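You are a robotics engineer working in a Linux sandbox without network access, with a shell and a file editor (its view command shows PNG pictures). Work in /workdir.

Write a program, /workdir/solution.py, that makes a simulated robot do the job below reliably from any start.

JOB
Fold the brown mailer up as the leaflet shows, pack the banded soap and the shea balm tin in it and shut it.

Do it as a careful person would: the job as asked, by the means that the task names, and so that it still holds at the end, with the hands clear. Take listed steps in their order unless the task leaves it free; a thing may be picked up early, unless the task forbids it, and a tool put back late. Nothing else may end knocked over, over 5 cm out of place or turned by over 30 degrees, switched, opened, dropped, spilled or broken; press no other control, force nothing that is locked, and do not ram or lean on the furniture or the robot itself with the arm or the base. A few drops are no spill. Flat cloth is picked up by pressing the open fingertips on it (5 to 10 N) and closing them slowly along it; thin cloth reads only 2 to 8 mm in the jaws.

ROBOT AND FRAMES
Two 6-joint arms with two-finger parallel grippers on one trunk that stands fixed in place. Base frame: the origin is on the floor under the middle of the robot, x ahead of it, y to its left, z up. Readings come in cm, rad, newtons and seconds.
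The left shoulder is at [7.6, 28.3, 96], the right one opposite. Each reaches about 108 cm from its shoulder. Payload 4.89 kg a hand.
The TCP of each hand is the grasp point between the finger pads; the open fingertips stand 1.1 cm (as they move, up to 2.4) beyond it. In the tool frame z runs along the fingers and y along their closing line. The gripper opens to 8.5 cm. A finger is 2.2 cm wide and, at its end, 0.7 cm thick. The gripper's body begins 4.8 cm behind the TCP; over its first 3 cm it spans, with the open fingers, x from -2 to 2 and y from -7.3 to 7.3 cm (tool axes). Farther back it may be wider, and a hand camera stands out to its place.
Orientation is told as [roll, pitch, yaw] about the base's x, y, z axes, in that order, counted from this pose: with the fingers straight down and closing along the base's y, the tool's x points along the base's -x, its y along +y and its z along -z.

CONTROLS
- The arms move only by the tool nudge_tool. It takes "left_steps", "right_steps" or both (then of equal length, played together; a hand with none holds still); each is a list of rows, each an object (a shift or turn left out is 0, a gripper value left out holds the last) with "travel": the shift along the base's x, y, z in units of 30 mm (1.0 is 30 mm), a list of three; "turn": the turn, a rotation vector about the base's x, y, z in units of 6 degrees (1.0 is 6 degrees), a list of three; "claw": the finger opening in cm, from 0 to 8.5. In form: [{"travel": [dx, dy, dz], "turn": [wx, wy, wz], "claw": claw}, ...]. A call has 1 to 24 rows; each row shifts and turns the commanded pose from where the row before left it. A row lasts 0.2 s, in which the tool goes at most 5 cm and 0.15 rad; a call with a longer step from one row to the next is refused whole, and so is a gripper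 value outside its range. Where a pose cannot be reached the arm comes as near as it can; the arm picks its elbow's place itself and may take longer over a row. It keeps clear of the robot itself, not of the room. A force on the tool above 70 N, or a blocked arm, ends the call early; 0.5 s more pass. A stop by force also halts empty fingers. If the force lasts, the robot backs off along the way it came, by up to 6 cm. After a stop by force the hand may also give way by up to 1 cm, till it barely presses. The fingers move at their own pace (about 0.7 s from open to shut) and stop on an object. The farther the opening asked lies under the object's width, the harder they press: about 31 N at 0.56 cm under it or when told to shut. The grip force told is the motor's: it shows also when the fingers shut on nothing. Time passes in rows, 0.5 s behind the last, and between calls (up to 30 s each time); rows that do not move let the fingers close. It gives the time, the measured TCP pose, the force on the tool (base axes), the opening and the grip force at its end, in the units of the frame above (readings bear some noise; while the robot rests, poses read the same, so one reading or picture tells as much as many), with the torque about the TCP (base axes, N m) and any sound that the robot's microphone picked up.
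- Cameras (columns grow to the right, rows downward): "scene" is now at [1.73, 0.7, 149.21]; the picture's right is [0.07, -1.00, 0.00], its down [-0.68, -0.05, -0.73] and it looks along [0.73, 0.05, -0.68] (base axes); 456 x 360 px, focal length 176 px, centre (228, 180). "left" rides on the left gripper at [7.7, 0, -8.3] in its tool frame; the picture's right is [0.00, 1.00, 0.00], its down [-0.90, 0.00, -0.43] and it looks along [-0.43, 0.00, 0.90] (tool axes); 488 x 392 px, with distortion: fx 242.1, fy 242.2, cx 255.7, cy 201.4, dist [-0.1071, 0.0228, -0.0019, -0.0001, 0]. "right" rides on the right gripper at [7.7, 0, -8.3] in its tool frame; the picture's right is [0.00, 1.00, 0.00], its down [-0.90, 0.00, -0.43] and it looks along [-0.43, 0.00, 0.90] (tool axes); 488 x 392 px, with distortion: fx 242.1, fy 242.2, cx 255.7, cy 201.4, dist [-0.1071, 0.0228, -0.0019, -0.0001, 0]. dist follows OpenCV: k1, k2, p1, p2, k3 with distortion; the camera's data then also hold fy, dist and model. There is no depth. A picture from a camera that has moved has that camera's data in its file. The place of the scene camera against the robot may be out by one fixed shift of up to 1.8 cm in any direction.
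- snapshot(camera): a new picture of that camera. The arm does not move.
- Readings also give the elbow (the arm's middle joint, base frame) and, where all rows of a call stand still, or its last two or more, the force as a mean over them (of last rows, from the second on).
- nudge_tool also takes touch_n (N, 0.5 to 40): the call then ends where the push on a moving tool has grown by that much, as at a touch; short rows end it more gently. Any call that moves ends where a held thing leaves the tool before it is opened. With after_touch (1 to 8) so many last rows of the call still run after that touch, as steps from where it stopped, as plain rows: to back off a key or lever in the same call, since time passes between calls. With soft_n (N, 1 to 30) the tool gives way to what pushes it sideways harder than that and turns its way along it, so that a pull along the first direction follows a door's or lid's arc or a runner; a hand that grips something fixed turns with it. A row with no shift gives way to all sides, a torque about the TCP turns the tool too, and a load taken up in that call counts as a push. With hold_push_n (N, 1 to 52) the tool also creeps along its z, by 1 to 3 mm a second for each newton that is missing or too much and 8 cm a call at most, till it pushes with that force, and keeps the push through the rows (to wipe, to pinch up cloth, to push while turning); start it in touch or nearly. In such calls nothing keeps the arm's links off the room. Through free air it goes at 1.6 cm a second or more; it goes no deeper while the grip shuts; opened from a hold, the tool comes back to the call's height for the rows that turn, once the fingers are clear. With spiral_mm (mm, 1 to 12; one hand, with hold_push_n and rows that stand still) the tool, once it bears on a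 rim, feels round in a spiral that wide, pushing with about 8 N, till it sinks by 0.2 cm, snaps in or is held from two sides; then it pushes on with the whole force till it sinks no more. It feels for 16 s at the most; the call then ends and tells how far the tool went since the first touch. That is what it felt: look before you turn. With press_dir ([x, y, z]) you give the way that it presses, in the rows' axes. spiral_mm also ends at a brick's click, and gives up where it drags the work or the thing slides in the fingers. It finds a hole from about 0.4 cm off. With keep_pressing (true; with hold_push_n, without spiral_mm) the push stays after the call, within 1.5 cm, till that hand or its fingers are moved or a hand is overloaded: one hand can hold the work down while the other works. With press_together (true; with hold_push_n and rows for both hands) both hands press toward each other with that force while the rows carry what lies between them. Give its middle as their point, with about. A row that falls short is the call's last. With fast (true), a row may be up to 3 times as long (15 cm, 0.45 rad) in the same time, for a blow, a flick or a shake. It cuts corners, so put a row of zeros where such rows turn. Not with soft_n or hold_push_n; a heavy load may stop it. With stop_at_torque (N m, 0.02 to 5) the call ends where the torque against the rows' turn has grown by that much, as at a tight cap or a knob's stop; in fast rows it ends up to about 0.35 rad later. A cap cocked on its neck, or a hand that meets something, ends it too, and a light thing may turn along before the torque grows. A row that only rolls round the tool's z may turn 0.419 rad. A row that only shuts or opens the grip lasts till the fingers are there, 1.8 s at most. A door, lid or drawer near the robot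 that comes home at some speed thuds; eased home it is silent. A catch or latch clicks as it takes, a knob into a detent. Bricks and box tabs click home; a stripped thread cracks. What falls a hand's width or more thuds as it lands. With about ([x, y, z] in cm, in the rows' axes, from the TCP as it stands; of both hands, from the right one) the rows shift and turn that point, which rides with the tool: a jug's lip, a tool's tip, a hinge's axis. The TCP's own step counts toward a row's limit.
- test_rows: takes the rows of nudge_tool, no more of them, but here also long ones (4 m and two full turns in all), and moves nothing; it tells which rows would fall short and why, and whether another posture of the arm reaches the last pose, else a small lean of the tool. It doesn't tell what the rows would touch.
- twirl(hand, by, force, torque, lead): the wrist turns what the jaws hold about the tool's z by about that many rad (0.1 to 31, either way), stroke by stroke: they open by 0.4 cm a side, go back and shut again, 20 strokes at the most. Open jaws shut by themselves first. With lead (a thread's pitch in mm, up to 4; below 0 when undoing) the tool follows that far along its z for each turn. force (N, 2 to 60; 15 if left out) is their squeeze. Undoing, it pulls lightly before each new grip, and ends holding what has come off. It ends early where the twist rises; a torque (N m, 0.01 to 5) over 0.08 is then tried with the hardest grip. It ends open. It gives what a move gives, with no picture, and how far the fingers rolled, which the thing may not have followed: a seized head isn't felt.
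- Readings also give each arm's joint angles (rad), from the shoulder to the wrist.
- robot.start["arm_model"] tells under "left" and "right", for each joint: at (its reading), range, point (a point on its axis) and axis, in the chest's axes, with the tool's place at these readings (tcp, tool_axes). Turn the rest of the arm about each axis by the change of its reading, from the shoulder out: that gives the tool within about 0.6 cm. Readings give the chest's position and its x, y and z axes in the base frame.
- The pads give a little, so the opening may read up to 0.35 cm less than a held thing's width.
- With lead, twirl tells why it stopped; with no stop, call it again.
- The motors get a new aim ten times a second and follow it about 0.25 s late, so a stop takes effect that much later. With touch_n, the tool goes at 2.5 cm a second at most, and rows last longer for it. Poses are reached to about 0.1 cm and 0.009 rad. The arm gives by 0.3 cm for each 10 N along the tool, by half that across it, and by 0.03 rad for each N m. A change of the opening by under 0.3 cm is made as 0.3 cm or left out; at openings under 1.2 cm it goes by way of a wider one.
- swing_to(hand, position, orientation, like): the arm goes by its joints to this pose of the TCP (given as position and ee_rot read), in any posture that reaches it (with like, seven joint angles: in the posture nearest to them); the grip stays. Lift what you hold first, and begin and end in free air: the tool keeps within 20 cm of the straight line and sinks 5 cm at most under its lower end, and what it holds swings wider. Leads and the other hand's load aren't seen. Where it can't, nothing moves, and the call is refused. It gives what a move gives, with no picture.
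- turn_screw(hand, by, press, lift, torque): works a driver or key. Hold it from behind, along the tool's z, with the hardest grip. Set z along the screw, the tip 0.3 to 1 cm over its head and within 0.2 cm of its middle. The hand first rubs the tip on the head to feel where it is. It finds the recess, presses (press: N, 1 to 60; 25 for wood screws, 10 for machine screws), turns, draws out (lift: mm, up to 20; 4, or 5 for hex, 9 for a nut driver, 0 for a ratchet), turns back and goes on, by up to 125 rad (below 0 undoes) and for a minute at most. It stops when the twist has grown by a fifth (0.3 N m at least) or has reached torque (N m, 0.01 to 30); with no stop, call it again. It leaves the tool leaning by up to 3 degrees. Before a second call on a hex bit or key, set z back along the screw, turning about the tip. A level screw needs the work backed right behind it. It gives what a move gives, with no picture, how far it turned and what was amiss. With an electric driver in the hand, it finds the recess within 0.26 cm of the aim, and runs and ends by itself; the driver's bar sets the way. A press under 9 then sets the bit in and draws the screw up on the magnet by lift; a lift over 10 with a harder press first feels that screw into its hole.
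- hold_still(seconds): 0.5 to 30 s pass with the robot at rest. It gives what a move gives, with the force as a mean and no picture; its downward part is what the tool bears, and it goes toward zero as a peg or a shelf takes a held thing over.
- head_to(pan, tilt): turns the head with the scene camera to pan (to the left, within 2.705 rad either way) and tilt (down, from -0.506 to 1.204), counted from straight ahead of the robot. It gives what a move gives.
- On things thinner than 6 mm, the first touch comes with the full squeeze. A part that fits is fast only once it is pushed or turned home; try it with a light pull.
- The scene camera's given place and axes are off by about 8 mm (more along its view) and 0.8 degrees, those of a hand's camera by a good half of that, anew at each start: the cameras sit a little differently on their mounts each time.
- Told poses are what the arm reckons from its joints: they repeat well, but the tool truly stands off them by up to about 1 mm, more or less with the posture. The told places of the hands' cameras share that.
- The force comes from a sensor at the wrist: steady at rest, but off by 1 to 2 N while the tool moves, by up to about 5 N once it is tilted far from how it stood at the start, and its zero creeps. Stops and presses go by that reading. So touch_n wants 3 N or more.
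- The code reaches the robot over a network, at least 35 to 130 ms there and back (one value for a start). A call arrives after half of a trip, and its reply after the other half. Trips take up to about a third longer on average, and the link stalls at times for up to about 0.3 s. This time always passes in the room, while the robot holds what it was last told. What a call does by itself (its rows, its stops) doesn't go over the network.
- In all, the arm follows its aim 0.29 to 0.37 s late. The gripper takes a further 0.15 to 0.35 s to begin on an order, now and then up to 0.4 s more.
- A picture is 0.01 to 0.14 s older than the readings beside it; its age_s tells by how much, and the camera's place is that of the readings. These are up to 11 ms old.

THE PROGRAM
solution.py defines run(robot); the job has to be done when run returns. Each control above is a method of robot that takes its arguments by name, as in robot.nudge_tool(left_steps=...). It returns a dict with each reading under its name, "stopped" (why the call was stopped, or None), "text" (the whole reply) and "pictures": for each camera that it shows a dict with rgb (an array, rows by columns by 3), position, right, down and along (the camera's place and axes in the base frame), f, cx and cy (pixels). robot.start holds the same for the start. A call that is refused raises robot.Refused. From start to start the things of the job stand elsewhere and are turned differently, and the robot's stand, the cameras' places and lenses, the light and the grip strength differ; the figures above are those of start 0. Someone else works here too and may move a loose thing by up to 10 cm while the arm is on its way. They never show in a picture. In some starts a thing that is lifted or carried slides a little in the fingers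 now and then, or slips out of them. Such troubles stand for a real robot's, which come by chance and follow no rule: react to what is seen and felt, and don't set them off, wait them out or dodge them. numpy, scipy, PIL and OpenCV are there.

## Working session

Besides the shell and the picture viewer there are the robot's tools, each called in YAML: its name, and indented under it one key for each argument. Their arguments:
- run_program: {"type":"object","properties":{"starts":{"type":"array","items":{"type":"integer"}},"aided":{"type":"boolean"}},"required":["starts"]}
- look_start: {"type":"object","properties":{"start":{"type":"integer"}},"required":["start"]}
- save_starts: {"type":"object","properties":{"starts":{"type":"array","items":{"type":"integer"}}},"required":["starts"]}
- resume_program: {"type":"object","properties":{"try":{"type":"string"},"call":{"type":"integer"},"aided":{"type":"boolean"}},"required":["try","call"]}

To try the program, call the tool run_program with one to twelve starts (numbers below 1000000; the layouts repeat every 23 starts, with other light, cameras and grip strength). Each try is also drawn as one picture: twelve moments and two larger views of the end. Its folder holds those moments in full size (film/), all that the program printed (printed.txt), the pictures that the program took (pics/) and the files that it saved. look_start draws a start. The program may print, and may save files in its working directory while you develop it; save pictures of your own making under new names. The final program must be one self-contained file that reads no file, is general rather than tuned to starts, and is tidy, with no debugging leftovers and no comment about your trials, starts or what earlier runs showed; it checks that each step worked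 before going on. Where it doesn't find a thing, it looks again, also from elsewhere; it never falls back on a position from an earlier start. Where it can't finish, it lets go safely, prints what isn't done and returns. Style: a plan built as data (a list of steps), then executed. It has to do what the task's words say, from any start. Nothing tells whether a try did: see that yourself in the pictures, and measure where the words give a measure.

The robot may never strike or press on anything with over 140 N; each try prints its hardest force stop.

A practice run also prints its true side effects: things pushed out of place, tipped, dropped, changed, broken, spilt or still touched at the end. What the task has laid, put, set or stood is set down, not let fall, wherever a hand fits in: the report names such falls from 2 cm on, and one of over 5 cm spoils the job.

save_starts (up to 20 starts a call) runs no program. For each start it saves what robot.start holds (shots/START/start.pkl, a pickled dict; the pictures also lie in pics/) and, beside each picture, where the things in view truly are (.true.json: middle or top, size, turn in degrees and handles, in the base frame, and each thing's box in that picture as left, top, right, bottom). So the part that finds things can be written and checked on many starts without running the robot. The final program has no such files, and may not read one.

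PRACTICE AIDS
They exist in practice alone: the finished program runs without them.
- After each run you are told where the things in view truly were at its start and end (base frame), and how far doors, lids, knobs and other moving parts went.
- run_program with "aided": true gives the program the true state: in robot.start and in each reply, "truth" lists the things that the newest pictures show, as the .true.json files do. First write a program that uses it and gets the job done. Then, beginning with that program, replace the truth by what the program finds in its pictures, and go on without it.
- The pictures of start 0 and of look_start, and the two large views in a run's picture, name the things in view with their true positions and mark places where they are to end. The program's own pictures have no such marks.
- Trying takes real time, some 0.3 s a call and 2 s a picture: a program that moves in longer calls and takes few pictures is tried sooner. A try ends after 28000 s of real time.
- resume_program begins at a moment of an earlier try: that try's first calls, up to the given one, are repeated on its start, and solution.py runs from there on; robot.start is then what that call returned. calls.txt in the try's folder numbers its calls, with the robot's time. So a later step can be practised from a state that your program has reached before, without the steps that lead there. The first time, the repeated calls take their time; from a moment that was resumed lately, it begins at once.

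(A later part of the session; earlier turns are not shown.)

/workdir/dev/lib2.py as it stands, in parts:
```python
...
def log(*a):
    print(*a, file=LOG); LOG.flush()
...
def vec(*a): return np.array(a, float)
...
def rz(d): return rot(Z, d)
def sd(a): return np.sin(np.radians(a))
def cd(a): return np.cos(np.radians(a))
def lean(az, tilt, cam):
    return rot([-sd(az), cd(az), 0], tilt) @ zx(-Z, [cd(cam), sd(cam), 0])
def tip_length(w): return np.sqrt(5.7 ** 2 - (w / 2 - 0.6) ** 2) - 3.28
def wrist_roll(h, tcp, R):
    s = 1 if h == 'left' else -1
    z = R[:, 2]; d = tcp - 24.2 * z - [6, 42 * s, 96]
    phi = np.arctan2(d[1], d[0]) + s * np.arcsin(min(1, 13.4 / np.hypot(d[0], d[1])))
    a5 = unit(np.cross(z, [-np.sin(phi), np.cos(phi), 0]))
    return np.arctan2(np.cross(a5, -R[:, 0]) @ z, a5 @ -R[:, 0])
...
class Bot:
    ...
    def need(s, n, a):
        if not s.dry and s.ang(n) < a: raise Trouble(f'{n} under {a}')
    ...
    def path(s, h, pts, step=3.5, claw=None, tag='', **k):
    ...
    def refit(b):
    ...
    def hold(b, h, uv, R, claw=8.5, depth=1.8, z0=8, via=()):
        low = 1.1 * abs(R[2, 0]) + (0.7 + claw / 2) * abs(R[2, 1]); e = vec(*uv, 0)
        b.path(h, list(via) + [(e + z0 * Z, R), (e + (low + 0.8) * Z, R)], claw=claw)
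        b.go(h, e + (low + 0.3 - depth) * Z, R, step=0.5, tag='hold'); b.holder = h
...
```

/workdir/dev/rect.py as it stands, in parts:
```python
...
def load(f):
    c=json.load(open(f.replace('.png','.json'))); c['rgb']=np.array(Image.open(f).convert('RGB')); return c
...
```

```bash
cd /workdir && cat dev/e1.py dev/go.sh dev/log.sh dev/mock.py dev/kin.py dev/pics.py dev/rect.py
```

```text
def main(b):
    b.refit()
    b.hold('right', (2.6, 1.5), lean(-55, 38, 125))
    b.edge_lift('left', (-5, -5.15), (0, -1), 5.75, lean(180, 0, 270), upto=70)
    b.need('F', 30)
    b.shift('left', [0, -4, 0], [-14, 0, 5])
    b.unhold(); RR = lean(-90, 45, 180); U = 3
    b.go('right', [U, -16, 8], RR, claw=0)
    b.refit()
    b.hold('left', (0, 4), lean(90, 15, 90))
    b.path('right', [([U, -13, 1], RR), ([U, -9.5, 1.2], RR)])
    def at(a, r=4.0): return ([U, -5.15 - r * cd(a) - 0.7 * sd(a), 0.15 + r * sd(a) - 0.7 * cd(a)], RR)
    for a in (110, 130, 150, 165, 176):
        b.path('right', [at(x) for x in np.linspace(45, a, 10)], tag=f'push{a}')
        b.path('right', [at(x) for x in np.linspace(a, 45, 8)], tag=f'back')
    b.snap('right')
    for a in (55, 30, 5):
        b.path('right', [([U, -10, 8], RR), ([U, -3, 8], RR)] + [([U, -5.15 - 4.8 * cd(x) + 0.7 * sd(x), 0.15 + 4.8 * sd(x) + 0.7 * cd(x)], RR) for x in np.linspace(110, a, 8)], tag=f'rev{a}')
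        b.path('right', [([U, -5.15 - 5 * cd(x) + 0.7 * sd(x), 0.15 + 5 * sd(x) + 0.7 * cd(x)], RR) for x in np.linspace(a, 110, 5)] + [([U, -3, 8], RR)], tag='off')
#!/bin/bash
cd /workdir; f=$1; shift; cat dev/lib2.py $f > solution.py; python3 dev/mock.py "$@"
#!/bin/bash
cd /workdir; date +%T; d=$(ls -d runs/$1* | tail -1); echo $d; cat $d/log.txt
import sys, os, json, pickle, importlib.util
import numpy as np
sys.path.insert(0, '/workdir/dev')
import kin
from scipy.spatial.transform import Rotation as Rot
DOWN = np.diag([-1.0, 1, -1])
def tip_length(w): return np.sqrt(5.7 ** 2 - (w / 2 - 0.6) ** 2) - 3.28
def hand_points(w):
    t = tip_length(w); P = []
    for sx in (-1, 1):
        for sy in (-1, 1):
            P += [(sx * 1.1, sy * (w / 2 + 0.7), t), (sx * 0.8, sy * (w / 2 + 1.3), t - 0.6), (sx * 1.35, sy * (w / 2 + 3.1), t - 5.0), (sx * 1.35, sy * 6.3, -7.5),
                  (7.7 + 1.5, sy * 2.2, -8.3 + sx * 1.3 - 1)]
    return np.array(P)
class Refused(Exception): pass
class Mock:
    dry = True; Refused = Refused
    def __init__(s, i):
        s.start = pickle.load(open(f'/workdir/shots/{i}/start.pkl', 'rb')); T = {}
        for c in ('scene', 'left', 'right'):
            for t in json.load(open(f'/workdir/shots/{i}/pics/000_{c}.true.json'))['things']: T[t['name']] = t
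        s.start['truth'] = list(T.values()); s.o = dict(s.start); s.tag = ''; s.n = 0; s.i = i; s.trace = []
        s.p = {h: np.array(s.o[h + '_position']) for h in ('left', 'right')}; s.R = {h: Rot.from_euler('xyz', s.o[h + '_ee_rot']).as_matrix() @ DOWN for h in s.p}; s.w = {h: 8.5 for h in s.p}
    def reply(s):
        for h in s.p:
            s.o[h + '_position'] = list(s.p[h]); s.o[h + '_ee_rot'] = list(Rot.from_matrix(s.R[h] @ DOWN).as_euler('xyz')); s.o[h + '_gripper_width'] = s.w[h]
        s.o['text'] = ''; s.n += 1; return dict(s.o)
    def nudge_tool(s, left_steps=None, right_steps=None, **k):
        rows = dict(left=left_steps, right=right_steps); bad = {}
        def note(key, v, lim, extra=''):
            if v < lim and (key not in bad or v < bad[key][0]): bad[key] = (v, extra)
        n = len(left_steps or right_steps); assert n <= 24
        for i in range(n):
            C = {}
            for h in s.p:
                if rows[h]:
                    r = rows[h][i]; d = np.array(r.get('travel', [0, 0, 0])) * 3; w = np.radians(np.array(r.get('turn', [0, 0, 0])) * 6.)
                    assert np.linalg.norm(d) <= 5 and np.linalg.norm(w) <= 0.15, (d, w)
                    s.p[h] = s.p[h] + d; s.R[h] = Rot.from_rotvec(w).as_matrix() @ s.R[h]; s.w[h] = r.get('claw', s.w[h])
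                c = C[h] = kin.chain(h, s.p[h], s.R[h])
                if rows[h] and any(rows[h]):
                    note(h + ' slack', c['slack'], 0.4); note(h + ' q6', 3.05 - abs(c['q6']), 0.06); note(h + ' sing', c['sing'], 18)
                    z = (s.p[h] + hand_points(s.w[h]) @ s.R[h].T)[:, 2] - 74
                    z = z.reshape(4, 5).min(0); note(h + ' low', min(z[2:]) - min(z[0], 0), 0.6, int(np.argmin(z[2:])))
                    for nm in ('w1', 'w2', 'w3', 'body'):
                        a, b, r = c['caps'][nm]; note(h + ' wrist low', min(a[2], b[2]) - r - 74, 3.5 if nm != 'body' else 0.3, nm)
            g = kin.gap(C['left'], C['right']); note('gap', g[0], 2.2, g[1:])
        s.trace.append((s.tag, {h: (s.p[h].copy(), s.R[h].copy(), s.w[h]) for h in s.p}))
        if bad: print(f'start {s.i} #{s.n + 1} {s.tag}:', '; '.join(f'{k} {v[0]:.1f} {v[1]}' for k, v in bad.items()))
        s.o['clock'] += 0.2 * n + 0.7
        return s.reply()
    def snapshot(s, camera): return s.reply()
    def hold_still(s, seconds): return s.reply()
    def head_to(s, pan, tilt): return s.reply()
if __name__ == '__main__':
    os.chdir('/tmp')
    for i in sys.argv[1:]:
        spec = importlib.util.spec_from_file_location('sol', '/workdir/solution.py'); m = importlib.util.module_from_spec(spec); spec.loader.exec_module(m)
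        r = Mock(int(i)); m.run(r); print('dry', i, 'done', r.n, 'calls %.0f s' % r.o['clock'])
import numpy as np
from scipy.spatial.transform import Rotation as Rot
def unit(v):
    v = np.asarray(v, float); return v / np.linalg.norm(v)
def zx(z, x):
    z = unit(z); x = np.asarray(x, float); x = unit(x - z * (x @ z))
    return np.column_stack([x, np.cross(z, x), z])
def rz(d): return Rot.from_euler('z', d, degrees=True).as_matrix()
def sd(a): return np.sin(np.radians(a))
def cd(a): return np.cos(np.radians(a))
UP = np.array([0, 0, 1.0])
def chain(h, tcp, R):
    s = 1 if h == 'left' else -1
    B = np.array([6.0, 42.0 * s, 96.0]); z = R[:, 2]
    W = tcp - 24.2 * z; d = (W - B)[:2]; r = np.linalg.norm(d)
    phi = np.arctan2(d[1], d[0]) + s * np.arcsin(min(1, 13.4 / r))
    e = np.array([np.cos(phi), np.sin(phi), 0]); n = np.array([-e[1], e[0], 0]); m = -s * n
    a5 = unit(np.cross(z, n)); P4 = W - 10 * a5
    x, y = (P4 - B) @ e, P4[2] - 96; D = np.hypot(x, y)
    a = np.arctan2(y, x) + np.arccos(np.clip((42.5**2 + D * D - 39.2**2) / (2 * 42.5 * D), -1, 1))
    E = B + 42.5 * (np.cos(a) * e + np.sin(a) * UP); F = P4 - 12.7 * m
    q6 = s * np.arctan2(np.cross(a5, -R[:, 0]) @ -z, a5 @ -R[:, 0])
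    fa = np.arctan2(F[2] - E[2], (F - E) @ e)
    q4 = np.pi / 2 + np.arctan2(a5[2], a5 @ e) - fa
    caps = dict(upper=(B + 13.8 * m, E + 13.8 * m, 5), elbow=(E + 2.7 * m, E + 14.7 * m, 5.5), fore=(E + 0.7 * m, F, 3.8), w1=(F - 2 * m, F + 12 * m, 4),
                w2=(P4 - a5, W + a5, 4), w3=(W - 2 * z, W + 8 * z, 4), body=(W + 10 * z, W + 15 * z, 4.2),
                link=(tcp - 7 * z - 5.3 * R[:, 1], tcp - 7 * z + 5.3 * R[:, 1], 2), fing=(tcp - 5 * z, tcp + 1 * z, 1.5), cam=(tcp - 10 * z + 7.7 * R[:, 0], tcp - 10 * z + 4 * R[:, 0], 2.5))
    return dict(slack=81.7 - D, q6=q6, q4=q4, sing=np.degrees(np.arcsin(np.linalg.norm(np.cross(z, n)).clip(0, 1))), caps=caps, phi=phi)
def segd(a, b, c, d):
    u, v, w = b - a, d - c, a - c
    A, Bq, C, D, E = u @ u, u @ v, v @ v, u @ w, v @ w
    den = A * C - Bq * Bq
    s = np.clip((Bq * E - C * D) / den, 0, 1) if den > 1e-9 else 0
    t = np.clip((Bq * s + E) / C, 0, 1); s = np.clip((Bq * t - D) / A, 0, 1)
    return np.linalg.norm(w + s * u - t * v)
def gap(cl, cr):
    return min((segd(a[0], a[1], b[0], b[1]) - a[2] - b[2], i, j) for i, a in cl['caps'].items() for j, b in cr['caps'].items())
def lean(az, tilt, cam):
    """wrist leans towards azimuth az by tilt; camera side towards azimuth cam"""
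    return Rot.from_rotvec(np.radians(tilt) * np.array([-sd(az), cd(az), 0])).as_matrix() @ zx([0, 0, -1], [cd(cam), sd(cam), 0])
if __name__ == '__main__':
    R0 = np.diag([-1., 1, -1])
    for h, p in (('left', [52.31, 33.86, 100.01]), ('right', [53.25, -17.46, 105.06])):
        c = chain(h, np.array(p), R0); print(c['q6'], c['q4'], c['slack'], c['caps']['fore'])
import sys, glob
from PIL import Image, ImageDraw
# usage: pics.py [run prefix] [slice] [cols] [scale]
a=sys.argv[1:]+[None]*4
d=sorted(glob.glob('runs/'+(a[0] if a[0] and a[0]!='-' else '')+'*'))[-1]
fs=[f for f in sorted(glob.glob(d+'/pics/*.png')) if '/000_' not in f]
if a[1] and a[1]!='-':
    fs=eval('fs['+a[1]+']') if ':' in a[1] else [fs[int(i)] for i in a[1].split(',')]
cols=min(int(a[2] or 4),len(fs)); s=float(a[3] or 1)
w,h=int(488*s),int(392*s)
W=Image.new('RGB',(w*cols,h*((len(fs)+cols-1)//cols)))
for j,f in enumerate(fs):
    im=Image.open(f).convert('RGB')
    if 'scene' not in f: im=im.rotate(180)
    im=im.resize((w,h),Image.LANCZOS); ImageDraw.Draw(im).text((4,h-14),f.split('/')[-1],fill=(255,255,0))
    W.paste(im,(w*(j%cols),h*(j//cols)))
W.save('v/a.png'); print(d,len(fs))
import numpy as np, cv2, json
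from PIL import Image
def load(f):
    c=json.load(open(f.replace('.png','.json'))); c['rgb']=np.array(Image.open(f).convert('RGB')); return c
def project(c,P):
    d=np.asarray(P,float)-np.array(c['position'])
    z=d@np.array(c['along']); x=d@np.array(c['right'])/z; y=d@np.array(c['down'])/z
    if 'dist' in c:
        k1,k2,p1,p2,k3=c['dist']; r2=x*x+y*y; s=1+k1*r2+k2*r2**2+k3*r2**3
        x,y=x*s+2*p1*x*y+p2*(r2+2*x*x), y*s+p1*(r2+2*y*y)+2*p2*x*y
    return np.stack([c['f']*x+c['cx'],c.get('fy',c['f'])*y+c['cy']],-1), z
def rect(c,o,yaw,ur,vr,s,z=74.2,grid=5):
    u,v=np.meshgrid(np.arange(ur[0],ur[1],1/s),np.arange(vr[1],vr[0],-1/s))
    a=np.radians(yaw)
    P=np.stack([o[0]+u*np.cos(a)-v*np.sin(a),o[1]+u*np.sin(a)+v*np.cos(a),0*u+z],-1)
    q,_=project(c,P); q=q.astype(np.float32)
    im=cv2.remap(c['rgb'],q[...,0],q[...,1],cv2.INTER_CUBIC)
    if grid:
      for g in range(-200,200,grid):
        for h in range(-200,200,grid):
            cv2.drawMarker(im,(int((g-ur[0])*s),int((vr[1]-h)*s)),(0,0,255),cv2.MARKER_CROSS,9 if g or h else 25)
    return im
```

```bash
cd /workdir && ls runs runs/015* runs/015*/film shots/8 shots/8/pics && cat runs/014*/log.txt | cut -c1-220 && cat runs/015*/log.txt | cut -c1-220; python3 -c "
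import json
d=json.load(open('shots/8/pics/000_scene.true.json'))
for t in d['things']: print(t)
" | cut -c1-330 | head -30
```

```text
runs:
003_start0
004_start21
005_start21
006_start21
007_start21
008_start21
009_start8
010_start8
011_start8
012_start8
013_start8
014_start8
015_start8

runs/015_start8:
calls.txt
film
film.png
log.txt
pics
printed.txt
solution.py

runs/015_start8/film:
00_0s.png
01_0s.png
02_6s.png
03_6s.png
04_6s.png
05_6s.png
06_13s.png
07_13s.png
08_13s.png
09_13s.png
10_13s.png
11_13s.png

shots/8:
pics
start.pkl

shots/8/pics:
000_left.json
000_left.png
000_left.true.json
000_right.json
000_right.png
000_right.true.json
000_scene.json
000_scene.png
000_scene.true.json
#2 7.5 hold: r(1.48 2.22 -0.17) F(-5.2 -5.9 27.7) w8.56 
[0.478, 1.401, 0.0, 0.454, 2.103, 0.942, 1.979]
#3 11.5 preload 0.5: l(-5.03 -11.88 0.00) F(-0.5 -10.1 2.4) H26 
#4 12.3 a1: l(-5.04 -11.88 0.07) F(-1.3 -9.1 -0.2) H27 F=0.8
#5 13.2 a2: l(-5.04 -11.83 0.15) F(-1.0 -9.4 -0.6) H26 F=1.5
#6 14.0 a3: l(-5.05 -11.82 0.26) F(1.2 -8.3 -0.6) H26 F=2.5
#7 14.9 a5: l(-5.05 -11.78 0.42) F(-0.2 -9.3 -1.2) H27 F=4.2
#8 15.7 a8: l(-5.05 -11.78 0.65) F(0.9 -8.9 -1.4) H26 F=6.6
#9 16.5 a12: l(-5.05 -11.72 0.97) F(0.6 -8.4 -1.8) H26 F=9.6
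#10 17.6 a20: l(-5.08 -11.57 1.62) F(-0.2 -9.4 -2.0) H26 F=15.4
#11 18.8 a30: l(-5.07 -11.19 2.58) F(-1.1 -10.6 -0.5) H26 MOVED(0.1 0.2 0.1 y-2 t0) F=24.9
#12 20.2 a45: l(-5.06 -10.26 3.93) F(-3.7 -11.9 6.6) H26 MOVED(0.1 0.2 0.1 y-2 t0) F=41.1
#13 21.7 a60: l(-5.05 -9.04 4.96) F(-2.0 -11.7 11.7) H26 MOVED(0.1 0.3 0.1 y-2 t0) F=57.1
#15 24.8 off: l(-10.03 -12.69 9.47) F(-0.3 0.1 0.0) H26 MOVED(0.1 0.2 0.1 y-2 t0) F=24.8
#19 33.8 : l(-3.98 -2.28 8.53) F(-0.1 -0.2 0.2) w8.51 F=24.8 left hand out of reach, approached as far as the arm can: row 15 (row 15: joint 6 at its end (1 is at the shoulder); short by 0.3 cm and 0.07 rad)
#20 39.3 : l(-4.38 2.42 5.02) F(-0.1 0.0 1.0) w8.51 F=24.8 left hand out of reach, approached as far as the arm can: row 24 (row 24: joint 6 at its end (1 is at the shoulder); short by 0.3 cm and 0.035 rad)
#21 41.0 : r(3.00 -10.84 1.06) F(-1.6 0.7 0.8) w8.51 H1 F=24.8 stops so far: 1, the hardest at 70 N stopped in row 5 (right hand): the force on the tool passed its limit at 70 N (the readings are from after the stop); th
#22 42.3 push110: r(3.03 -10.59 0.93) F(-3.9 -2.8 4.4) w8.51 H0 F=24.8 stops so far: 2, the hardest at 79 N stopped in row 4 (right hand): the force on the tool passed its limit at 79 N (the readings are from after the s
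#23 43.4 back: r(3.03 -10.48 0.80) F(-1.6 -3.3 2.1) w8.51 H0 F=24.8 stops so far: 3, the hardest at 80 N stopped in row 3 (right hand): the force on the tool passed its limit at 80 N (the readings are from after the stop
#24 44.8 push130: r(2.81 -10.52 1.17) F(-5.1 -3.6 4.7) w8.56 H1 F=24.8 stops so far: 4, the hardest at 82 N stopped in row 5 (right hand): the force on the tool passed its limit at 82 N (the readings are from after the s
#25 45.9 back: r(2.85 -10.41 1.06) F(-1.8 -4.7 1.8) w8.51 H0 F=24.8 stops so far: 5, the hardest at 82 N stopped in row 3 (right hand): the force on the tool passed its limit at 80 N (the readings are from after the stop
#26 47.2 push150: r(2.73 -10.49 1.37) F(-3.6 -6.5 3.4) w8.56 H0 F=24.8 stops so far: 6, the hardest at 88 N stopped in row 5 (right hand): the force on the tool passed its limit at 88 N (the readings are from after the s
#27 48.2 back: r(2.74 -10.39 1.27) F(-1.3 -5.2 0.5) w8.51 H0 F=24.8 stops so far: 7, the hardest at 88 N stopped in row 3 (right hand): the force on the tool passed its limit at 76 N (the readings are from after the stop
#28 49.6 push165: r(2.59 -10.43 1.58) F(-4.3 -5.3 2.4) w8.56 H1 F=24.8 stops so far: 8, the hardest at 93 N stopped in row 4 (right hand): the force on the tool passed its limit at 93 N (the readings are from after the s
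#29 50.6 back: r(2.66 -10.31 1.37) F(0.5 -7.9 1.8) w8.56 H0 F=24.8 stops so far: 9, the hardest at 96 N stopped in row 3 (right hand): the force on the tool passed its limit at 96 N (the readings are from after the stop)
#30 51.9 push178: r(2.43 -10.16 2.00) F(-3.3 -0.7 5.7) w8.56 H0 F=24.8 stops so far: 10, the hardest at 96 N stopped in row 4 (right hand): the force on the tool passed its limit at 89 N (the readings are from after the 
#31 52.9 back: r(2.62 -9.42 1.94) F(-1.7 -1.3 4.8) w8.6 H0 F=24.8 stops so far: 11, the hardest at 96 N stopped in row 2 (right hand): the force on the tool passed its limit at 70 N (the readings are from after the stop)
#34 56.8 rev55: r(2.99 -7.35 4.37) F(-1.2 3.0 1.0) w8.51 H0 MOVED(0.3 -1.3 0.2 y-2 t0) F=17 stops so far: 11, the hardest at 96 N
#35 59.0 off: r(3.00 -3.04 7.85) F(-1.3 1.8 -0.3) w8.51 H0 MOVED(0.3 -1.3 0.2 y-2 t0) F=18.5 stops so far: 11, the hardest at 96 N
#36 63.5 rev30: r(2.96 -9.04 3.08) F(-1.1 2.0 1.6) w8.51 H0 MOVED(0.6 -2.9 1.2 y-3 t12) F=15.1 stops so far: 11, the hardest at 96 N
#37 65.5 off: r(2.95 -3.15 7.83) F(-1.2 2.2 0.0) w8.51 H0 MOVED(0.4 -1.6 0.2 y-2 t0) F=18.5 stops so far: 11, the hardest at 96 N
#38 69.1 rev5: r(2.92 -10.05 1.58) F(-3.8 1.0 9.3) w8.39 H1 MOVED(0.4 -3.7 1.6 y-3 t16) F=15.4 stops so far: 11, the hardest at 96 N
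#39 71.2 off: r(3.00 -3.14 7.84) F(-1.7 2.4 -1.2) w8.51 H0 MOVED(0.5 -3.4 0.2 y-3 t0) F=18.7 stops so far: 11, the hardest at 96 N
#2 6s hold: r(2.67 1.51 0.86) F(-5.6 -5.4 26.5) w8.56 
#3 10s preload: l(-4.99 -11.85 0.01) F(0.3 -11.0 4.9) H25 
#4 13s arc: l(-5.01 -8.18 4.82) F(-0.2 -0.1 0.0) H26 MOVED(0.1 0.3 0.1 y-2 t0) 
TROUBLE F under 30
end MOVED(0.1 0.3 0.1 y-2 t0)  real 13 s
{'name': 'brown mailer', 'centre': [74.2, 25.9, 74.1], 'size': [17.6, 10.3, 0.3], 'yaw': -27.0, 'tilt': 0, 'foot_top_z': [74.0, 74.3], 'box': [209, 209, 246, 237]}
{'name': 'banded soap', 'centre': [93.9, -1.0, 75.0], 'size': [6.6, 5.0, 2.0], 'yaw': -136.0, 'tilt': 0, 'foot_top_z': [74.0, 76.0], 'box': [278, 201, 292, 212]}
{'name': 'brown mailer inside', 'top': [74.4, 26.2, 74.3], 'size': [13.2, 7.6], 'yaw': -27.0}
{'name': 'shea balm tin', 'centre': [102.0, 15.3, 74.9], 'size': [4.6, 4.6, 1.8], 'yaw': -10.0, 'tilt': 0, 'foot_top_z': [74.0, 75.8], 'box': [254, 189, 262, 196]}
{'name': 'brown mailer left back ear', 'centre': [68.2, 37.8, 74.1], 'handles': [[66.5, 38.2, 74.1]], 'moves': 'turns', 'axis': [0.45, 0.89, 0.0], 'pivot': [70.3, 36.9, 74.1], 'now': 0.0, 'shut_open': [90.0, 0.0], 'box': [196, 220, 208, 230]}
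{'name': 'brown mailer left inner wall', 'centre': [58.0, 34.0, 74.1], 'handles': [[56.2, 35.0, 74.1]], 'moves': 'turns', 'axis': [0.45, 0.89, 0.0], 'pivot': [60.5, 32.8, 74.1], 'now': -0.0, 'shut_open': [90.0, 0.0], 'box': [189, 234, 212, 252]}
{'name': 'gift tray', 'centre': [53.0, 56.6, 75.4], 'size': [19.4, 28.8, 2.8], 'yaw': -45.0, 'tilt': 0, 'foot_top_z': [74.0, 76.8], 'box': [124, 211, 181, 274]}
{'name': 'brown mailer left lid wing', 'centre': [72.6, 44.6, 74.1], 'handles': [[71.3, 46.4, 74.1]], 'moves': 'turns', 'axis': [0.45, 0.89, 0.0], 'pivot': [74.4, 43.4, 74.1], 'now': 0.0, 'shut_open': [90.0, 0.0], 'box': [186, 211, 201, 221]}
{'name': 'brown mailer left wall top', 'centre': [60.8, 32.6, 74.1], 'moves': 'turns', 'axis': [0.45, 0.89, 0.0], 'pivot': [61.1, 32.5, 74.1], 'now': -0.0, 'shut_open': [90.0, 0.0]}
{'name': 'brown mailer left outer wall', 'centre': [63.7, 31.2, 74.1], 'moves': 'turns', 'axis': [0.45, 0.89, 0.0], 'pivot': [66.3, 29.8, 74.1], 'now': -0.0, 'shut_open': [90.0, 0.0], 'box': [199, 226, 223, 245]}
{'name': 'brown mailer back wall', 'centre': [77.8, 33.1, 74.1], 'moves': 'turns', 'axis': [0.89, -0.45, 0.0], 'pivot': [76.5, 30.5, 74.1], 'now': -0.0, 'shut_open': [90.0, 0.0], 'box': [201, 204, 231, 226]}
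{'name': 'brown mailer left front ear', 'centre': [61.1, 23.6, 74.1], 'handles': [[59.7, 24.7, 74.1]], 'moves': 'turns', 'axis': [0.45, 0.89, 0.0], 'pivot': [63.0, 22.4, 74.1], 'now': -0.0, 'shut_open': [90.0, 0.0], 'box': [217, 237, 232, 248]}
{'name': 'brown mailer lid', 'centre': [81.4, 40.1, 74.1], 'moves': 'turns', 'axis': [0.89, -0.45, 0.0], 'pivot': [79.1, 35.7, 74.1], 'now': -0.0, 'shut_open': [90.0, 0.0], 'box': [190, 197, 222, 219]}
{'name': 'brown mailer tuck flap', 'centre': [84.8, 46.8, 74.1], 'handles': [[85.6, 48.4, 74.1]], 'moves': 'turns', 'axis': [0.89, -0.45, 0.0], 'pivot': [83.6, 44.5, 74.1], 'now': -0.0, 'shut_open': [90.0, 0.0], 'box': [187, 195, 210, 210]}
{'name': 'brown mailer front wall', 'centre': [70.6, 18.7, 74.1], 'moves': 'turns', 'axis': [-0.89, 0.45, 0.0], 'pivot': [71.9, 21.3, 74.1], 'now': 0.0, 'shut_open': [90.0, 0.0], 'box': [223, 218, 255, 244]}
{'name': 'brown mailer right lid wing', 'centre': [90.2, 35.7, 74.1], 'handles': [[92.4, 35.7, 74.1]], 'moves': 'turns', 'axis': [-0.45, -0.89, 0.0], 'pivot': [88.2, 36.5, 74.1], 'now': 0.0, 'shut_open': [90.0, 0.0], 'box': [213, 195, 225, 205]}
```

View /workdir/start0/pics/000_scene.png

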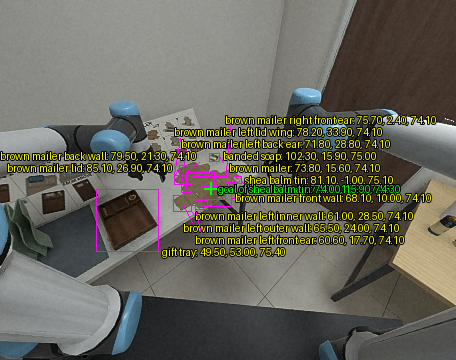

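View /workdir/runs/015_start8/film.png

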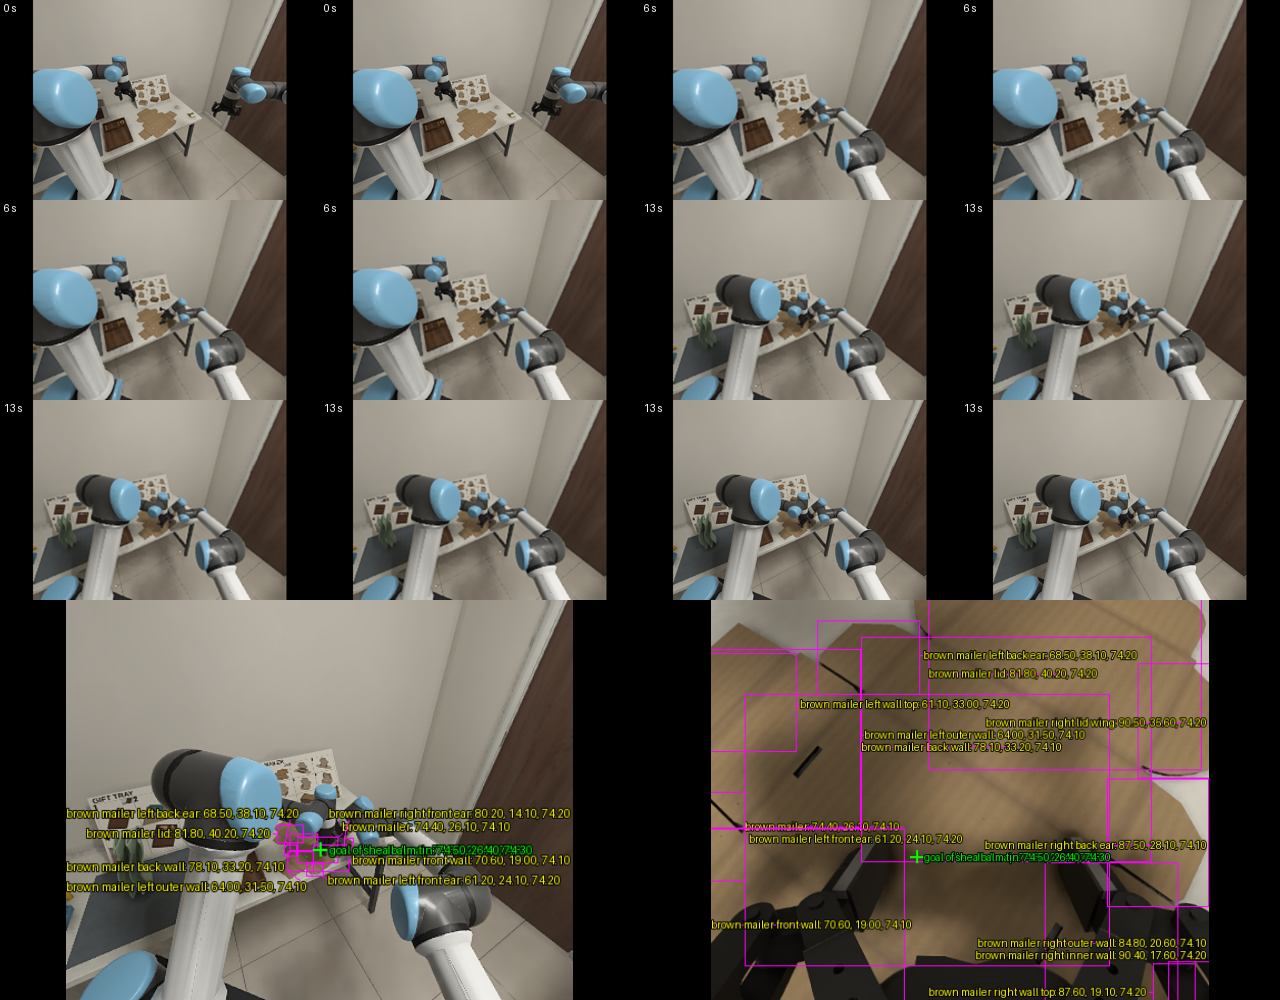

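```bash
cd /workdir && python3 -c "
import json,numpy as np
for i in range(23):
    T={}
    for c in ('scene','left','right'):
        for t in json.load(open(f'shots/{i}/pics/000_{c}.true.json'))['things']: T[t['name']]=t
    m=T['brown mailer']; y=np.radians(m['yaw']); M=np.array([[np.cos(y),-np.sin(y)],[np.sin(y),np.cos(y)]])
    o=np.array(m['centre'][:2]); g=T['gift tray']; ty=np.radians(g['yaw']); MT=np.array([[np.cos(ty),-np.sin(ty)],[np.sin(ty),np.cos(ty)]])
    f=lambda n:np.round(M.T@(np.array(T[n]['centre'][:2])-o),1)
    ft=lambda n:np.round(MT.T@(np.array(T[n]['centre'][:2])-g['centre'][:2])+[0,18],1)
    print(i,o,m['yaw'],'tray',g['centre'][:2],g['yaw'],'| table: m',ft('brown mailer'),'s',ft('banded soap'),'t',ft('shea balm tin'),'| mailer: s',f('banded soap'),'t',f('shea balm tin'))
print([k for k in T if 'mailer' not in k])
"
```

```text
0 [73.8 15.6] -45.0 tray [49.5, 53.0] -45.0 | table: m [43.6  8.7] s [63.6 29.1] t [60.5  2.2] | mailer: s [19.9 20.4] t [16.9 -6.6]
1 [79.  17.3] -46.0 tray [49.5, 60.1] -45.0 | table: m [51.1  8.6] s [71.1 12.6] t [71.8 21.7] | mailer: s [19.9  4.4] t [20.5 13.4]
2 [79.2 19. ] -22.0 tray [53.0, 56.6] -45.0 | table: m [45.1  9.9] s [67.7 15.2] t [66.9  3.9] | mailer: s [22.8 -3.9] t [ 17.7 -14.1]
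3 [70.  28.4] -21.0 tray [49.5, 60.1] -45.0 | table: m [36.9 10.1] s [63.3 16.1] t [62.3 27.8] | mailer: s [26.5 -5.2] t [30.4  5.9]
4 [79.2 14.1] -37.0 tray [49.5, 60.1] -45.0 | table: m [53.5  6.5] s [68.5 12.6] t [60.4 21.3] | mailer: s [15.7  3.9] t [ 8.8 13.7]
5 [75.4 24.7] -53.0 tray [53.0, 56.6] -45.0 | table: m [38.4 11.3] s [64.  26.6] t [68.6  4.3] | mailer: s [23.2 18.7] t [30.9 -2.7]
6 [72.6 19.9] -23.0 tray [46.0, 56.6] -45.0 | table: m [44.8 10.9] s [59.4 27.8] t [69.8  9.2] | mailer: s [19.9 10.2] t [ 22.6 -11. ]
7 [73.8 17.9] -38.0 tray [53.0, 49.5] -45.0 | table: m [37.1 10.4] s [67.9 23.4] t [64.8 13.6] | mailer: s [32.2  9.2] t [27.9 -0.1]
8 [74.2 25.9] -27.0 tray [53.0, 56.6] -45.0 | table: m [36.7 11.3] s [69.7  6.2] t [63.9 23.4] | mailer: s [ 29.8 -15. ] t [29.6  3.2]
9 [83.2 27.2] -66.0 tray [56.6, 60.1] -45.0 | table: m [42.1 13.5] s [65.8 22.4] t [59.2  6.5] | mailer: s [18.9 16.7] t [18.5 -0.5]
10 [78.3 16.8] -33.0 tray [46.0, 56.6] -45.0 | table: m [51.  12.7] s [70.7 28.7] t [65.5 19.6] | mailer: s [22.6 11.6] t [15.7  3.7]
11 [78.9 17.8] -58.0 tray [49.5, 53.0] -45.0 | table: m [45.7 13.9] s [65.5 31.6] t [65.9 22.1] | mailer: s [15.3 21.7] t [17.9 12.5]
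12 [ 58.5 -33.5] -58.0 tray [62.5, 7.5] -90.0 | table: m [41. 14.] s [70.5  3.4] t [64.5 28.2] | mailer: s [ 19.4 -24.6] t [27.5 -0.4]
13 [72.2 18.9] -21.0 tray [53.0, 49.5] -45.0 | table: m [35.2  9.9] s [69.4  8.2] t [58.8 29.5] | mailer: s [ 30.5 -15.5] t [29.5  8.3]
14 [80.1 22. ] -36.0 tray [53.0, 56.6] -45.0 | table: m [43.6 12.7] s [68.8 13. ] t [61.2 26. ] | mailer: s [24.9 -3.7] t [19.4 10.4]Traceback (most recent call last):
  File "<string>", line 8, in <module>
    o=np.array(m['centre'][:2]); g=T['gift tray']; ty=np.radians(g['yaw']); MT=np.array([[np.cos(ty),-np.sin(ty)],[np.sin(ty),np.cos(ty)]])
                                   ~^^^^^^^^^^^^^
KeyError: 'gift tray'
```

```bash
cd /workdir
cat > dev/e2.py <<'E'
def cis(a): return np.exp(1j * np.radians(a))
COM, GYR = 6.0j, 13.3
CORNERS = [(13.1 + 4.75j, 225), (-13.1 + 4.75j, 315), (13.1 - 4.75j, 135), (-13.1 - 4.75j, 45)]
def pushes():
    out = []
    for q, mid in CORNERS:
        for a in (-45, -22, 0, 22, 45):
            f = cis(mid + a); w = ((q - COM).conjugate() * f).imag / GYR ** 2 + 1e-9
            centre = COM + 1j * f / w
            for s in (0.7, 1.4, 2.2, 3, 4, 5, 6.5, 8, 10, 12, 14):
                t = np.sign(w) * s / abs(q - centre)
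                out.append((q, mid, centre, t, s, centre * (1 - np.exp(1j * t))))
    return out
def table_pose(b):
    g = b.T['gift tray']; e = cis(g['yaw'])
    return (complex(*b.o[:2]) - complex(*g['centre'][:2])) / e + 18j, np.angle(complex(*b.M[:2, 0]) / e)
def place(b):
    P = pushes(); T = np.array([p[3] for p in P]); D = np.array([p[5] for p in P]); S = np.array([p[4] for p in P])
    cost = lambda z, y: np.sqrt(((z.imag - 9) / 0.5) ** 2 + ((np.degrees(y) + 30) / 2.5) ** 2 + (np.maximum(0, abs(z.real - 39) - 2) / 1) ** 2)
    for i in range(7):
        b.refit(); z, y = table_pose(b); log('pose', np.round(z, 1), np.degrees(y).round(1))
        if cost(z, y) < 1 or (b.dry and i): break
        z1, y1 = z + D * np.exp(1j * y), y + T
        z2, y2 = z1[:, None] + D * np.exp(1j * y1[:, None]), y1[:, None] + T
        c = np.minimum(cost(z1, y1), (cost(z2, y2) + 0.02 * S).min(1) + 0.5) + 0.02 * S + 0.02 * cost(z1, y1) + 10 * ((z1.imag < 5) | (z1.real < 32.5))
        k = np.argmin(c); q, mid, centre, t, s, _ = P[k]; log('push', q, s, 'expect', np.round(z1[k], 1), np.degrees(y1[k]).round(1))
        p = q - complex(1.1 * np.sign(cd(mid)), 0.7 * np.sign(sd(mid))); p0 = p - 0.8 * cis(mid); R = lean(0, 0, 180)
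        v = lambda p, h: vec(p.real, p.imag, h)
        pts = [(v(p0, 8), R), (v(p0, 1), R), (v(p0, 0.0), R), (v(p0, 0.0), R)]
        pts += [(v(centre + (p - centre) * np.exp(1j * a), 0.0), rz(np.degrees(a)) @ R) for a in np.linspace(0, t, int(s / 1.0) + 2)]
        e, Re = pts[-1]; back = v(-0.4 * cis(mid) * np.exp(1j * t), 0)
        b.path('left', pts + [(e, Re), (e + back, Re), (e + back + 8 * Z, Re)], claw=0, tag='push')
def main(b):
    place(b)
E
dev/go.sh dev/e2.py 8; cat /tmp/log.txt | cut -c1-150
```

```text
dry 8 done 2 calls 9 s
pose (36.7+11.3j) 18.5
push (13.1+4.75j) 12 expect (34.6+5j) -7.3
#2 9s push: l(11.57 -6.43 8.00) F(0.0 0.0 0.0) 
pose (36.7+11.3j) 18.5
end  real 0 s
```

run_program:
  starts: [8]
  aided: true

```text
start 8: the program ran to its end; ended at 23 s after 6 calls; force stops 0; side effects: none; picture: runs/016_start8/film.png
truly, at the start (base frame, cm): brown mailer middle [74.2, 25.9, 74.1], turned -27.0 degrees; banded soap middle [93.9, -1.0, 75.0], turned -136.0 degrees; brown mailer inside top [74.4, 26.2, 74.3], turned -27.0 degrees; shea balm tin middle [102.0, 15.3, 74.9], turned -10.0 degrees; brown mailer left back ear middle [68.2, 37.8, 74.1], turned to 0.0 degrees (shut 90.0, open 0.0); brown mailer left inner wall middle [58.0, 34.0, 74.1], turned to -0.0 degrees (shut 90.0, open 0.0); gift tray middle [53.0, 56.6, 75.4], turned -45.0 degrees; brown mailer left lid wing middle [72.6, 44.6, 74.1], turned to 0.0 degrees (shut 90.0, open 0.0); brown mailer left wall top middle [60.8, 32.6, 74.1], turned to -0.0 degrees (shut 90.0, open 0.0); brown mailer left outer wall middle [63.7, 31.2, 74.1], turned to -0.0 degrees (shut 90.0, open 0.0); brown mailer back wall middle [77.8, 33.1, 74.1], turned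 to -0.0 degrees (shut 90.0, open 0.0); brown mailer left front ear middle [61.1, 23.6, 74.1], turned to -0.0 degrees (shut 90.0, open 0.0); brown mailer lid middle [81.4, 40.1, 74.1], turned to -0.0 degrees (shut 90.0, open 0.0); brown mailer tuck flap middle [84.8, 46.8, 74.1], turned to -0.0 degrees (shut 90.0, open 0.0); brown mailer front wall middle [70.6, 18.7, 74.1], turned to 0.0 degrees (shut 90.0, open 0.0); brown mailer right lid wing middle [90.2, 35.7, 74.1], turned to 0.0 degrees (shut 90.0, open 0.0)
truly, at the end (base frame, cm): brown mailer middle [73.4, 23.2, 74.1], turned -77.0 degrees; banded soap middle [93.9, -1.0, 75.0], turned -136.0 degrees; brown mailer inside top [73.8, 23.3, 74.3], turned -77.0 degrees; brown mailer right back ear middle [83.6, 14.6, 74.2], turned to 0.0 degrees (shut 90.0, open 0.0); brown mailer right wall top middle [76.9, 8.7, 74.2], turned to 0.0 degrees (shut 90.0, open 0.0); brown mailer right outer wall middle [76.1, 11.8, 74.1], turned to 0.0 degrees (shut 90.0, open 0.0); brown mailer right inner wall middle [77.6, 5.6, 74.2], turned to 0.0 degrees (shut 90.0, open 0.0); brown mailer right lid wing middle [91.2, 17.4, 74.2], turned to 0.0 degrees (shut 90.0, open 0.0); brown mailer right front ear middle [68.2, 11.0, 74.2], turned to 0.0 degrees (shut 90.0, open 0.0); brown mailer back wall middle [81.3, 25.1, 74.1], turned to -0.0 degrees (shut 90.0, open 0.0); brown mailer lid middle [88.9, 26.9, 74.2], turned to 0.0 degrees (shut 90.0, open 0.0); brown mailer front wall middle [65.6, 21.4, 74.2], turned to 0.1 degrees (shut 90.0, open 0.0); brown mailer tuck flap middle [96.2, 28.7, 74.2], turned to 0.0 degrees (shut 90.0, open 0.0); brown mailer left back ear middle [78.6, 35.5, 74.2], turned to 0.0 degrees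 (shut 90.0, open 0.0); brown mailer left lid wing middle [86.7, 36.5, 74.2], turned to 0.0 degrees (shut 90.0, open 0.0); brown mailer left outer wall middle [70.7, 34.7, 74.2], turned to 0.0 degrees (shut 90.0, open 0.0)
truly, parts that move: brown mailer left back ear turns from 90 (shut) to 0 (open) degrees: 0 at the start, 0 to 0 on the way, 0 at the end; brown mailer left inner wall turns from 90 (shut) to 0 (open) degrees: -0 at the start, -0 to -0 on the way, 0 at the end; brown mailer left lid wing turns from 90 (shut) to 0 (open) degrees: 0 at the start, 0 to 0 on the way, 0 at the end; brown mailer left wall top turns from 90 (shut) to 0 (open) degrees: -0 at the start, -0 to 0.6 on the way, 0.2 at the end; brown mailer left outer wall turns from 90 (shut) to 0 (open) degrees: -0 at the start, -0.1 to -0 on the way, 0 at the end; brown mailer back wall turns from 90 (shut) to 0 (open) degrees: -0 at the start, -0.1 to -0 on the way, -0 at the end; brown mailer left front ear turns from 90 (shut) to 0 (open) degrees: -0 at the start, -0 to 0.1 on the way, 0.1 at the end; brown mailer lid turns from 90 (shut) to 0 (open) degrees: -0 at the start, -0 to -0 on the way, 0 at the end
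```

```bash
cd /workdir && dev/log.sh
```

```text
09:09:24
runs/016_start8
pose (36.7+11.3j) 18.5
push (13.1+4.75j) 12 expect (34.6+5j) -7.3
#2 8s push: l(11.52 -6.43 7.93) F(-0.1 -0.2 0.3) MOVED(-4.3 -5.2 0.2 y-28 t0) 
pose (34.2+5j) -9.0
push (-13.1-4.75j) 12 expect (43.4+11.5j) -15.3
#4 16s push: l(-7.00 3.68 8.02) F(-0.2 0.0 -0.3) MOVED(7.6 7.6 0.2 y-5 t0) 
pose (43+11.3j) -14.3
push (13.1+4.75j) 8 expect (38.4+9.1j) -31.3
#6 23s push: l(11.55 -2.09 7.97) F(0.4 -0.1 -0.2) MOVED(-4.2 -3.7 0.1 y-18 t0) 
pose (38+8.8j) -31.9
end  real 25 s
```

```bash
cd /workdir && python3 - <<'E'
s=open('dev/mock.py').read()
s=s.replace("        s.start['truth'] = list(T.values());","""        if os.environ.get('CANON', '1') == '1':
            g = T.setdefault('gift tray', dict(name='gift tray', centre=[53, 56.6, 75.4], yaw=-45)); e = np.exp(1j * np.radians(g['yaw'])); c = complex(*g['centre'][:2]) + (38.5 - 9j) * e
            T = {k: v for k, v in T.items() if not k.startswith('brown mailer ')}
            T['brown mailer'].update(centre=[c.real, c.imag, 74.1], yaw=g['yaw'] - 30)
        s.start['truth'] = list(T.values());""")
open('dev/mock.py','w').write(s)
s=open('dev/lib2.py').read()
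s=s.replace("def wrist_roll","""def stand(n, R):
    n = R.T @ np.asarray(n, float)
    return max(1.1 * abs(n[0]) + 0.7 * abs(n[1]), 0.8 * abs(n[0]) + 1.3 * abs(n[1]) + 0.6 * n[2])
def wrist_roll""")
open('dev/lib2.py','w').write(s)
E
cat > dev/e3.py <<'E'
def back_wall(b):
    b.hold('right', (2, -3), lean(-60, 55, -60), claw=0)
    n = vec(cd(110), sd(110), 0); r = 14.41
    def edge(a, push):
        R = lean(130, np.interp(a, [20, 80], [0, 45]), 110)
        return vec(-9.2, 5.15 + r * cd(a), r * sd(a)) + (1.1 - push) * R[:, 0] + np.interp(a, [0, 10, 50], [0.1, 0.1, 1.3]) * R[:, 2], R
    p, R = edge(0, -0.6)
    b.path('left', [(p + 8 * Z, R), (p + 0.6 * Z, R), (p, R), (p, R), edge(0, 0.25)], claw=0, tag='preload')
    b.path('left', [edge(a, 0.25) for a in (0.5, 1, 2, 3.5, 5, 7.5, 10, 13, 16, 20)], tag='a20')
    b.need('B', 8)
    b.path('left', [edge(a, np.interp(a, [20, 50], [0.25, 0])) for a in range(24, 93, 4)], tag='a92')
    def face(a, u, r):
        R = lean(130, np.interp(a, [95, 150], [45, 15]), 110); n = vec(0, sd(a), -cd(a))
        return vec(u, 5.15 + r * cd(a), 0.15 + r * sd(a)) + (0.15 + stand(n, R)) * n, R
    b.path('left', [face(90, -7, 12), face(90, -5, 4.5)], step=1.5, tag='slide')
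    for a in (110, 130, 145):
        b.path('left', [face(x, -5, 4.5) for x in np.linspace(90, a, 10)], tag=f'push{a}')
        b.path('left', [face(x, -5, 4.5) for x in np.linspace(a, 90, 6)], tag='back')
    b.path('left', [face(65, -5, 4.5)], step=1, tag='off')
def main(b):
    b.refit(); back_wall(b)
E
dev/go.sh dev/e3.py 8 0 9 12 21
```

```text
start 8 #1 : right low 0.1 2
start 8 #2 hold: right low -0.7 2; right wrist low 1.7 w2
dry 8 done 14 calls 36 s
start 0 #1 : right low 0.1 2
start 0 #2 hold: right low -0.7 2; right wrist low 1.7 w2
dry 0 done 14 calls 36 s
start 9 #1 : right low 0.1 2
start 9 #2 hold: right low -0.7 2; right wrist low 1.7 w2
dry 9 done 14 calls 36 s
start 12 #1 : right low 0.1 2
start 12 #2 hold: right low -0.7 2; right wrist low 1.7 w2
start 12 #3 preload: left slack -11.4 
start 12 #4 preload: left slack -11.1 
start 12 #5 a20: left slack -10.0 
start 12 #6 a92: left slack -12.4 
start 12 #7 slide: left slack -11.0 
start 12 #8 push110: left slack -10.5 
start 12 #9 back: left slack -10.5 
start 12 #10 push130: left slack -10.5 
start 12 #11 back: left slack -10.5 
start 12 #12 push145: left slack -10.5 
start 12 #13 back: left slack -10.5 
start 12 #14 off: left slack -12.3 
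dry 12 done 14 calls 36 s
start 21 #1 : gap 1.1 ('fing', 'w2'); right low 0.1 2
start 21 #2 hold: right low -0.7 2; right wrist low 1.7 w2
dry 21 done 14 calls 38 s
```

resume_program:
  try: "016_start8"
  call: 6
  aided: true

```text
start 8: the program ran to its end; ended at 58 s after 13 calls; force stops 0; side effects: soap mailer is still touched; picture: runs/017_start8/film.png
truly, at the start (base frame, cm): brown mailer middle [74.2, 25.9, 74.1], turned -27.0 degrees; banded soap middle [93.9, -1.0, 75.0], turned -136.0 degrees; brown mailer inside top [74.4, 26.2, 74.3], turned -27.0 degrees; shea balm tin middle [102.0, 15.3, 74.9], turned -10.0 degrees; brown mailer left back ear middle [68.2, 37.8, 74.1], turned to 0.0 degrees (shut 90.0, open 0.0); brown mailer left inner wall middle [58.0, 34.0, 74.1], turned to -0.0 degrees (shut 90.0, open 0.0); gift tray middle [53.0, 56.6, 75.4], turned -45.0 degrees; brown mailer left lid wing middle [72.6, 44.6, 74.1], turned to 0.0 degrees (shut 90.0, open 0.0); brown mailer left wall top middle [60.8, 32.6, 74.1], turned to -0.0 degrees (shut 90.0, open 0.0); brown mailer left outer wall middle [63.7, 31.2, 74.1], turned to -0.0 degrees (shut 90.0, open 0.0); brown mailer back wall middle [77.8, 33.1, 74.1], turned to -0.0 degrees (shut 90.0, open 0.0); brown mailer left front ear middle [61.1, 23.6, 74.1], turned to -0.0 degrees (shut 90.0, open 0.0); brown mailer lid middle [81.4, 40.1, 74.1], turned to -0.0 degrees (shut 90.0, open 0.0); brown mailer tuck flap middle [84.8, 46.8, 74.1], turned to -0.0 degrees (shut 90.0, open 0.0); brown mailer front wall middle [70.6, 18.7, 74.1], turned to 0.0 degrees (shut 90.0, open 0.0); brown mailer right lid wing middle [90.2, 35.7, 74.1], turned to 0.0 degrees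 (shut 90.0, open 0.0)
truly, at the end (base frame, cm): brown mailer middle [73.4, 23.3, 74.1], turned -76.0 degrees; banded soap middle [93.9, -1.0, 75.0], turned -136.0 degrees; brown mailer inside top [73.8, 23.4, 74.3], turned -76.0 degrees; shea balm tin middle [102.0, 15.3, 74.9], turned -10.0 degrees; brown mailer front wall middle [65.6, 21.4, 74.2], turned to 0.3 degrees (shut 90.0, open 0.0); brown mailer left back ear middle [78.6, 35.6, 74.2], turned to 0.0 degrees (shut 90.0, open 0.0); brown mailer back wall middle [81.3, 25.2, 74.2], turned to -0.0 degrees (shut 90.0, open 0.0); brown mailer left lid wing middle [86.6, 36.5, 74.9], turned to 0.2 degrees (shut 90.0, open 0.0); brown mailer right front ear middle [68.2, 11.0, 74.2], turned to 0.1 degrees (shut 90.0, open 0.0); brown mailer lid middle [88.9, 27.0, 74.9], turned to 8.4 degrees (shut 90.0, open 0.0); brown mailer right outer wall middle [76.2, 11.9, 74.2], turned to 0.1 degrees (shut 90.0, open 0.0); brown mailer left outer wall middle [70.7, 34.7, 74.2], turned to 0.0 degrees (shut 90.0, open 0.0); brown mailer right wall top middle [76.9, 8.7, 74.2], turned to 0.0 degrees (shut 90.0, open 0.0); brown mailer left wall top middle [69.9, 37.9, 74.2], turned to 0.2 degrees (shut 90.0, open 0.0); brown mailer left front ear middle [63.2, 31.9, 74.2], turned to 0.1 degrees (shut 90.0, open 0.0); brown mailer right back ear middle [83.6, 14.7, 74.2], turned to 0.0 degrees (shut 90.0, open 0.0)
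truly, parts that move: brown mailer left back ear turns from 90 (shut) to 0 (open) degrees: 0 at the start, 0 to 0 on the way, 0 at the end; brown mailer left inner wall turns from 90 (shut) to 0 (open) degrees: -0 at the start, -0 to -0 on the way, -0 at the end; brown mailer left lid wing turns from 90 (shut) to 0 (open) degrees: 0 at the start, 0 to 7.9 on the way, 0.2 at the end; brown mailer left wall top turns from 90 (shut) to 0 (open) degrees: -0 at the start, -0 to 0.6 on the way, 0.2 at the end; brown mailer left outer wall turns from 90 (shut) to 0 (open) degrees: -0 at the start, -0.1 to -0 on the way, 0 at the end; brown mailer back wall turns from 90 (shut) to 0 (open) degrees: -0 at the start, -0.1 to 10.8 on the way, -0 at the end; brown mailer left front ear turns from 90 (shut) to 0 (open) degrees: -0 at the start, -0 to 0.1 on the way, 0.1 at the end; brown mailer lid turns from 90 (shut) to 0 (open) degrees: -0 at the start, -0 to 11.9 on the way, 8.4 at the end
```

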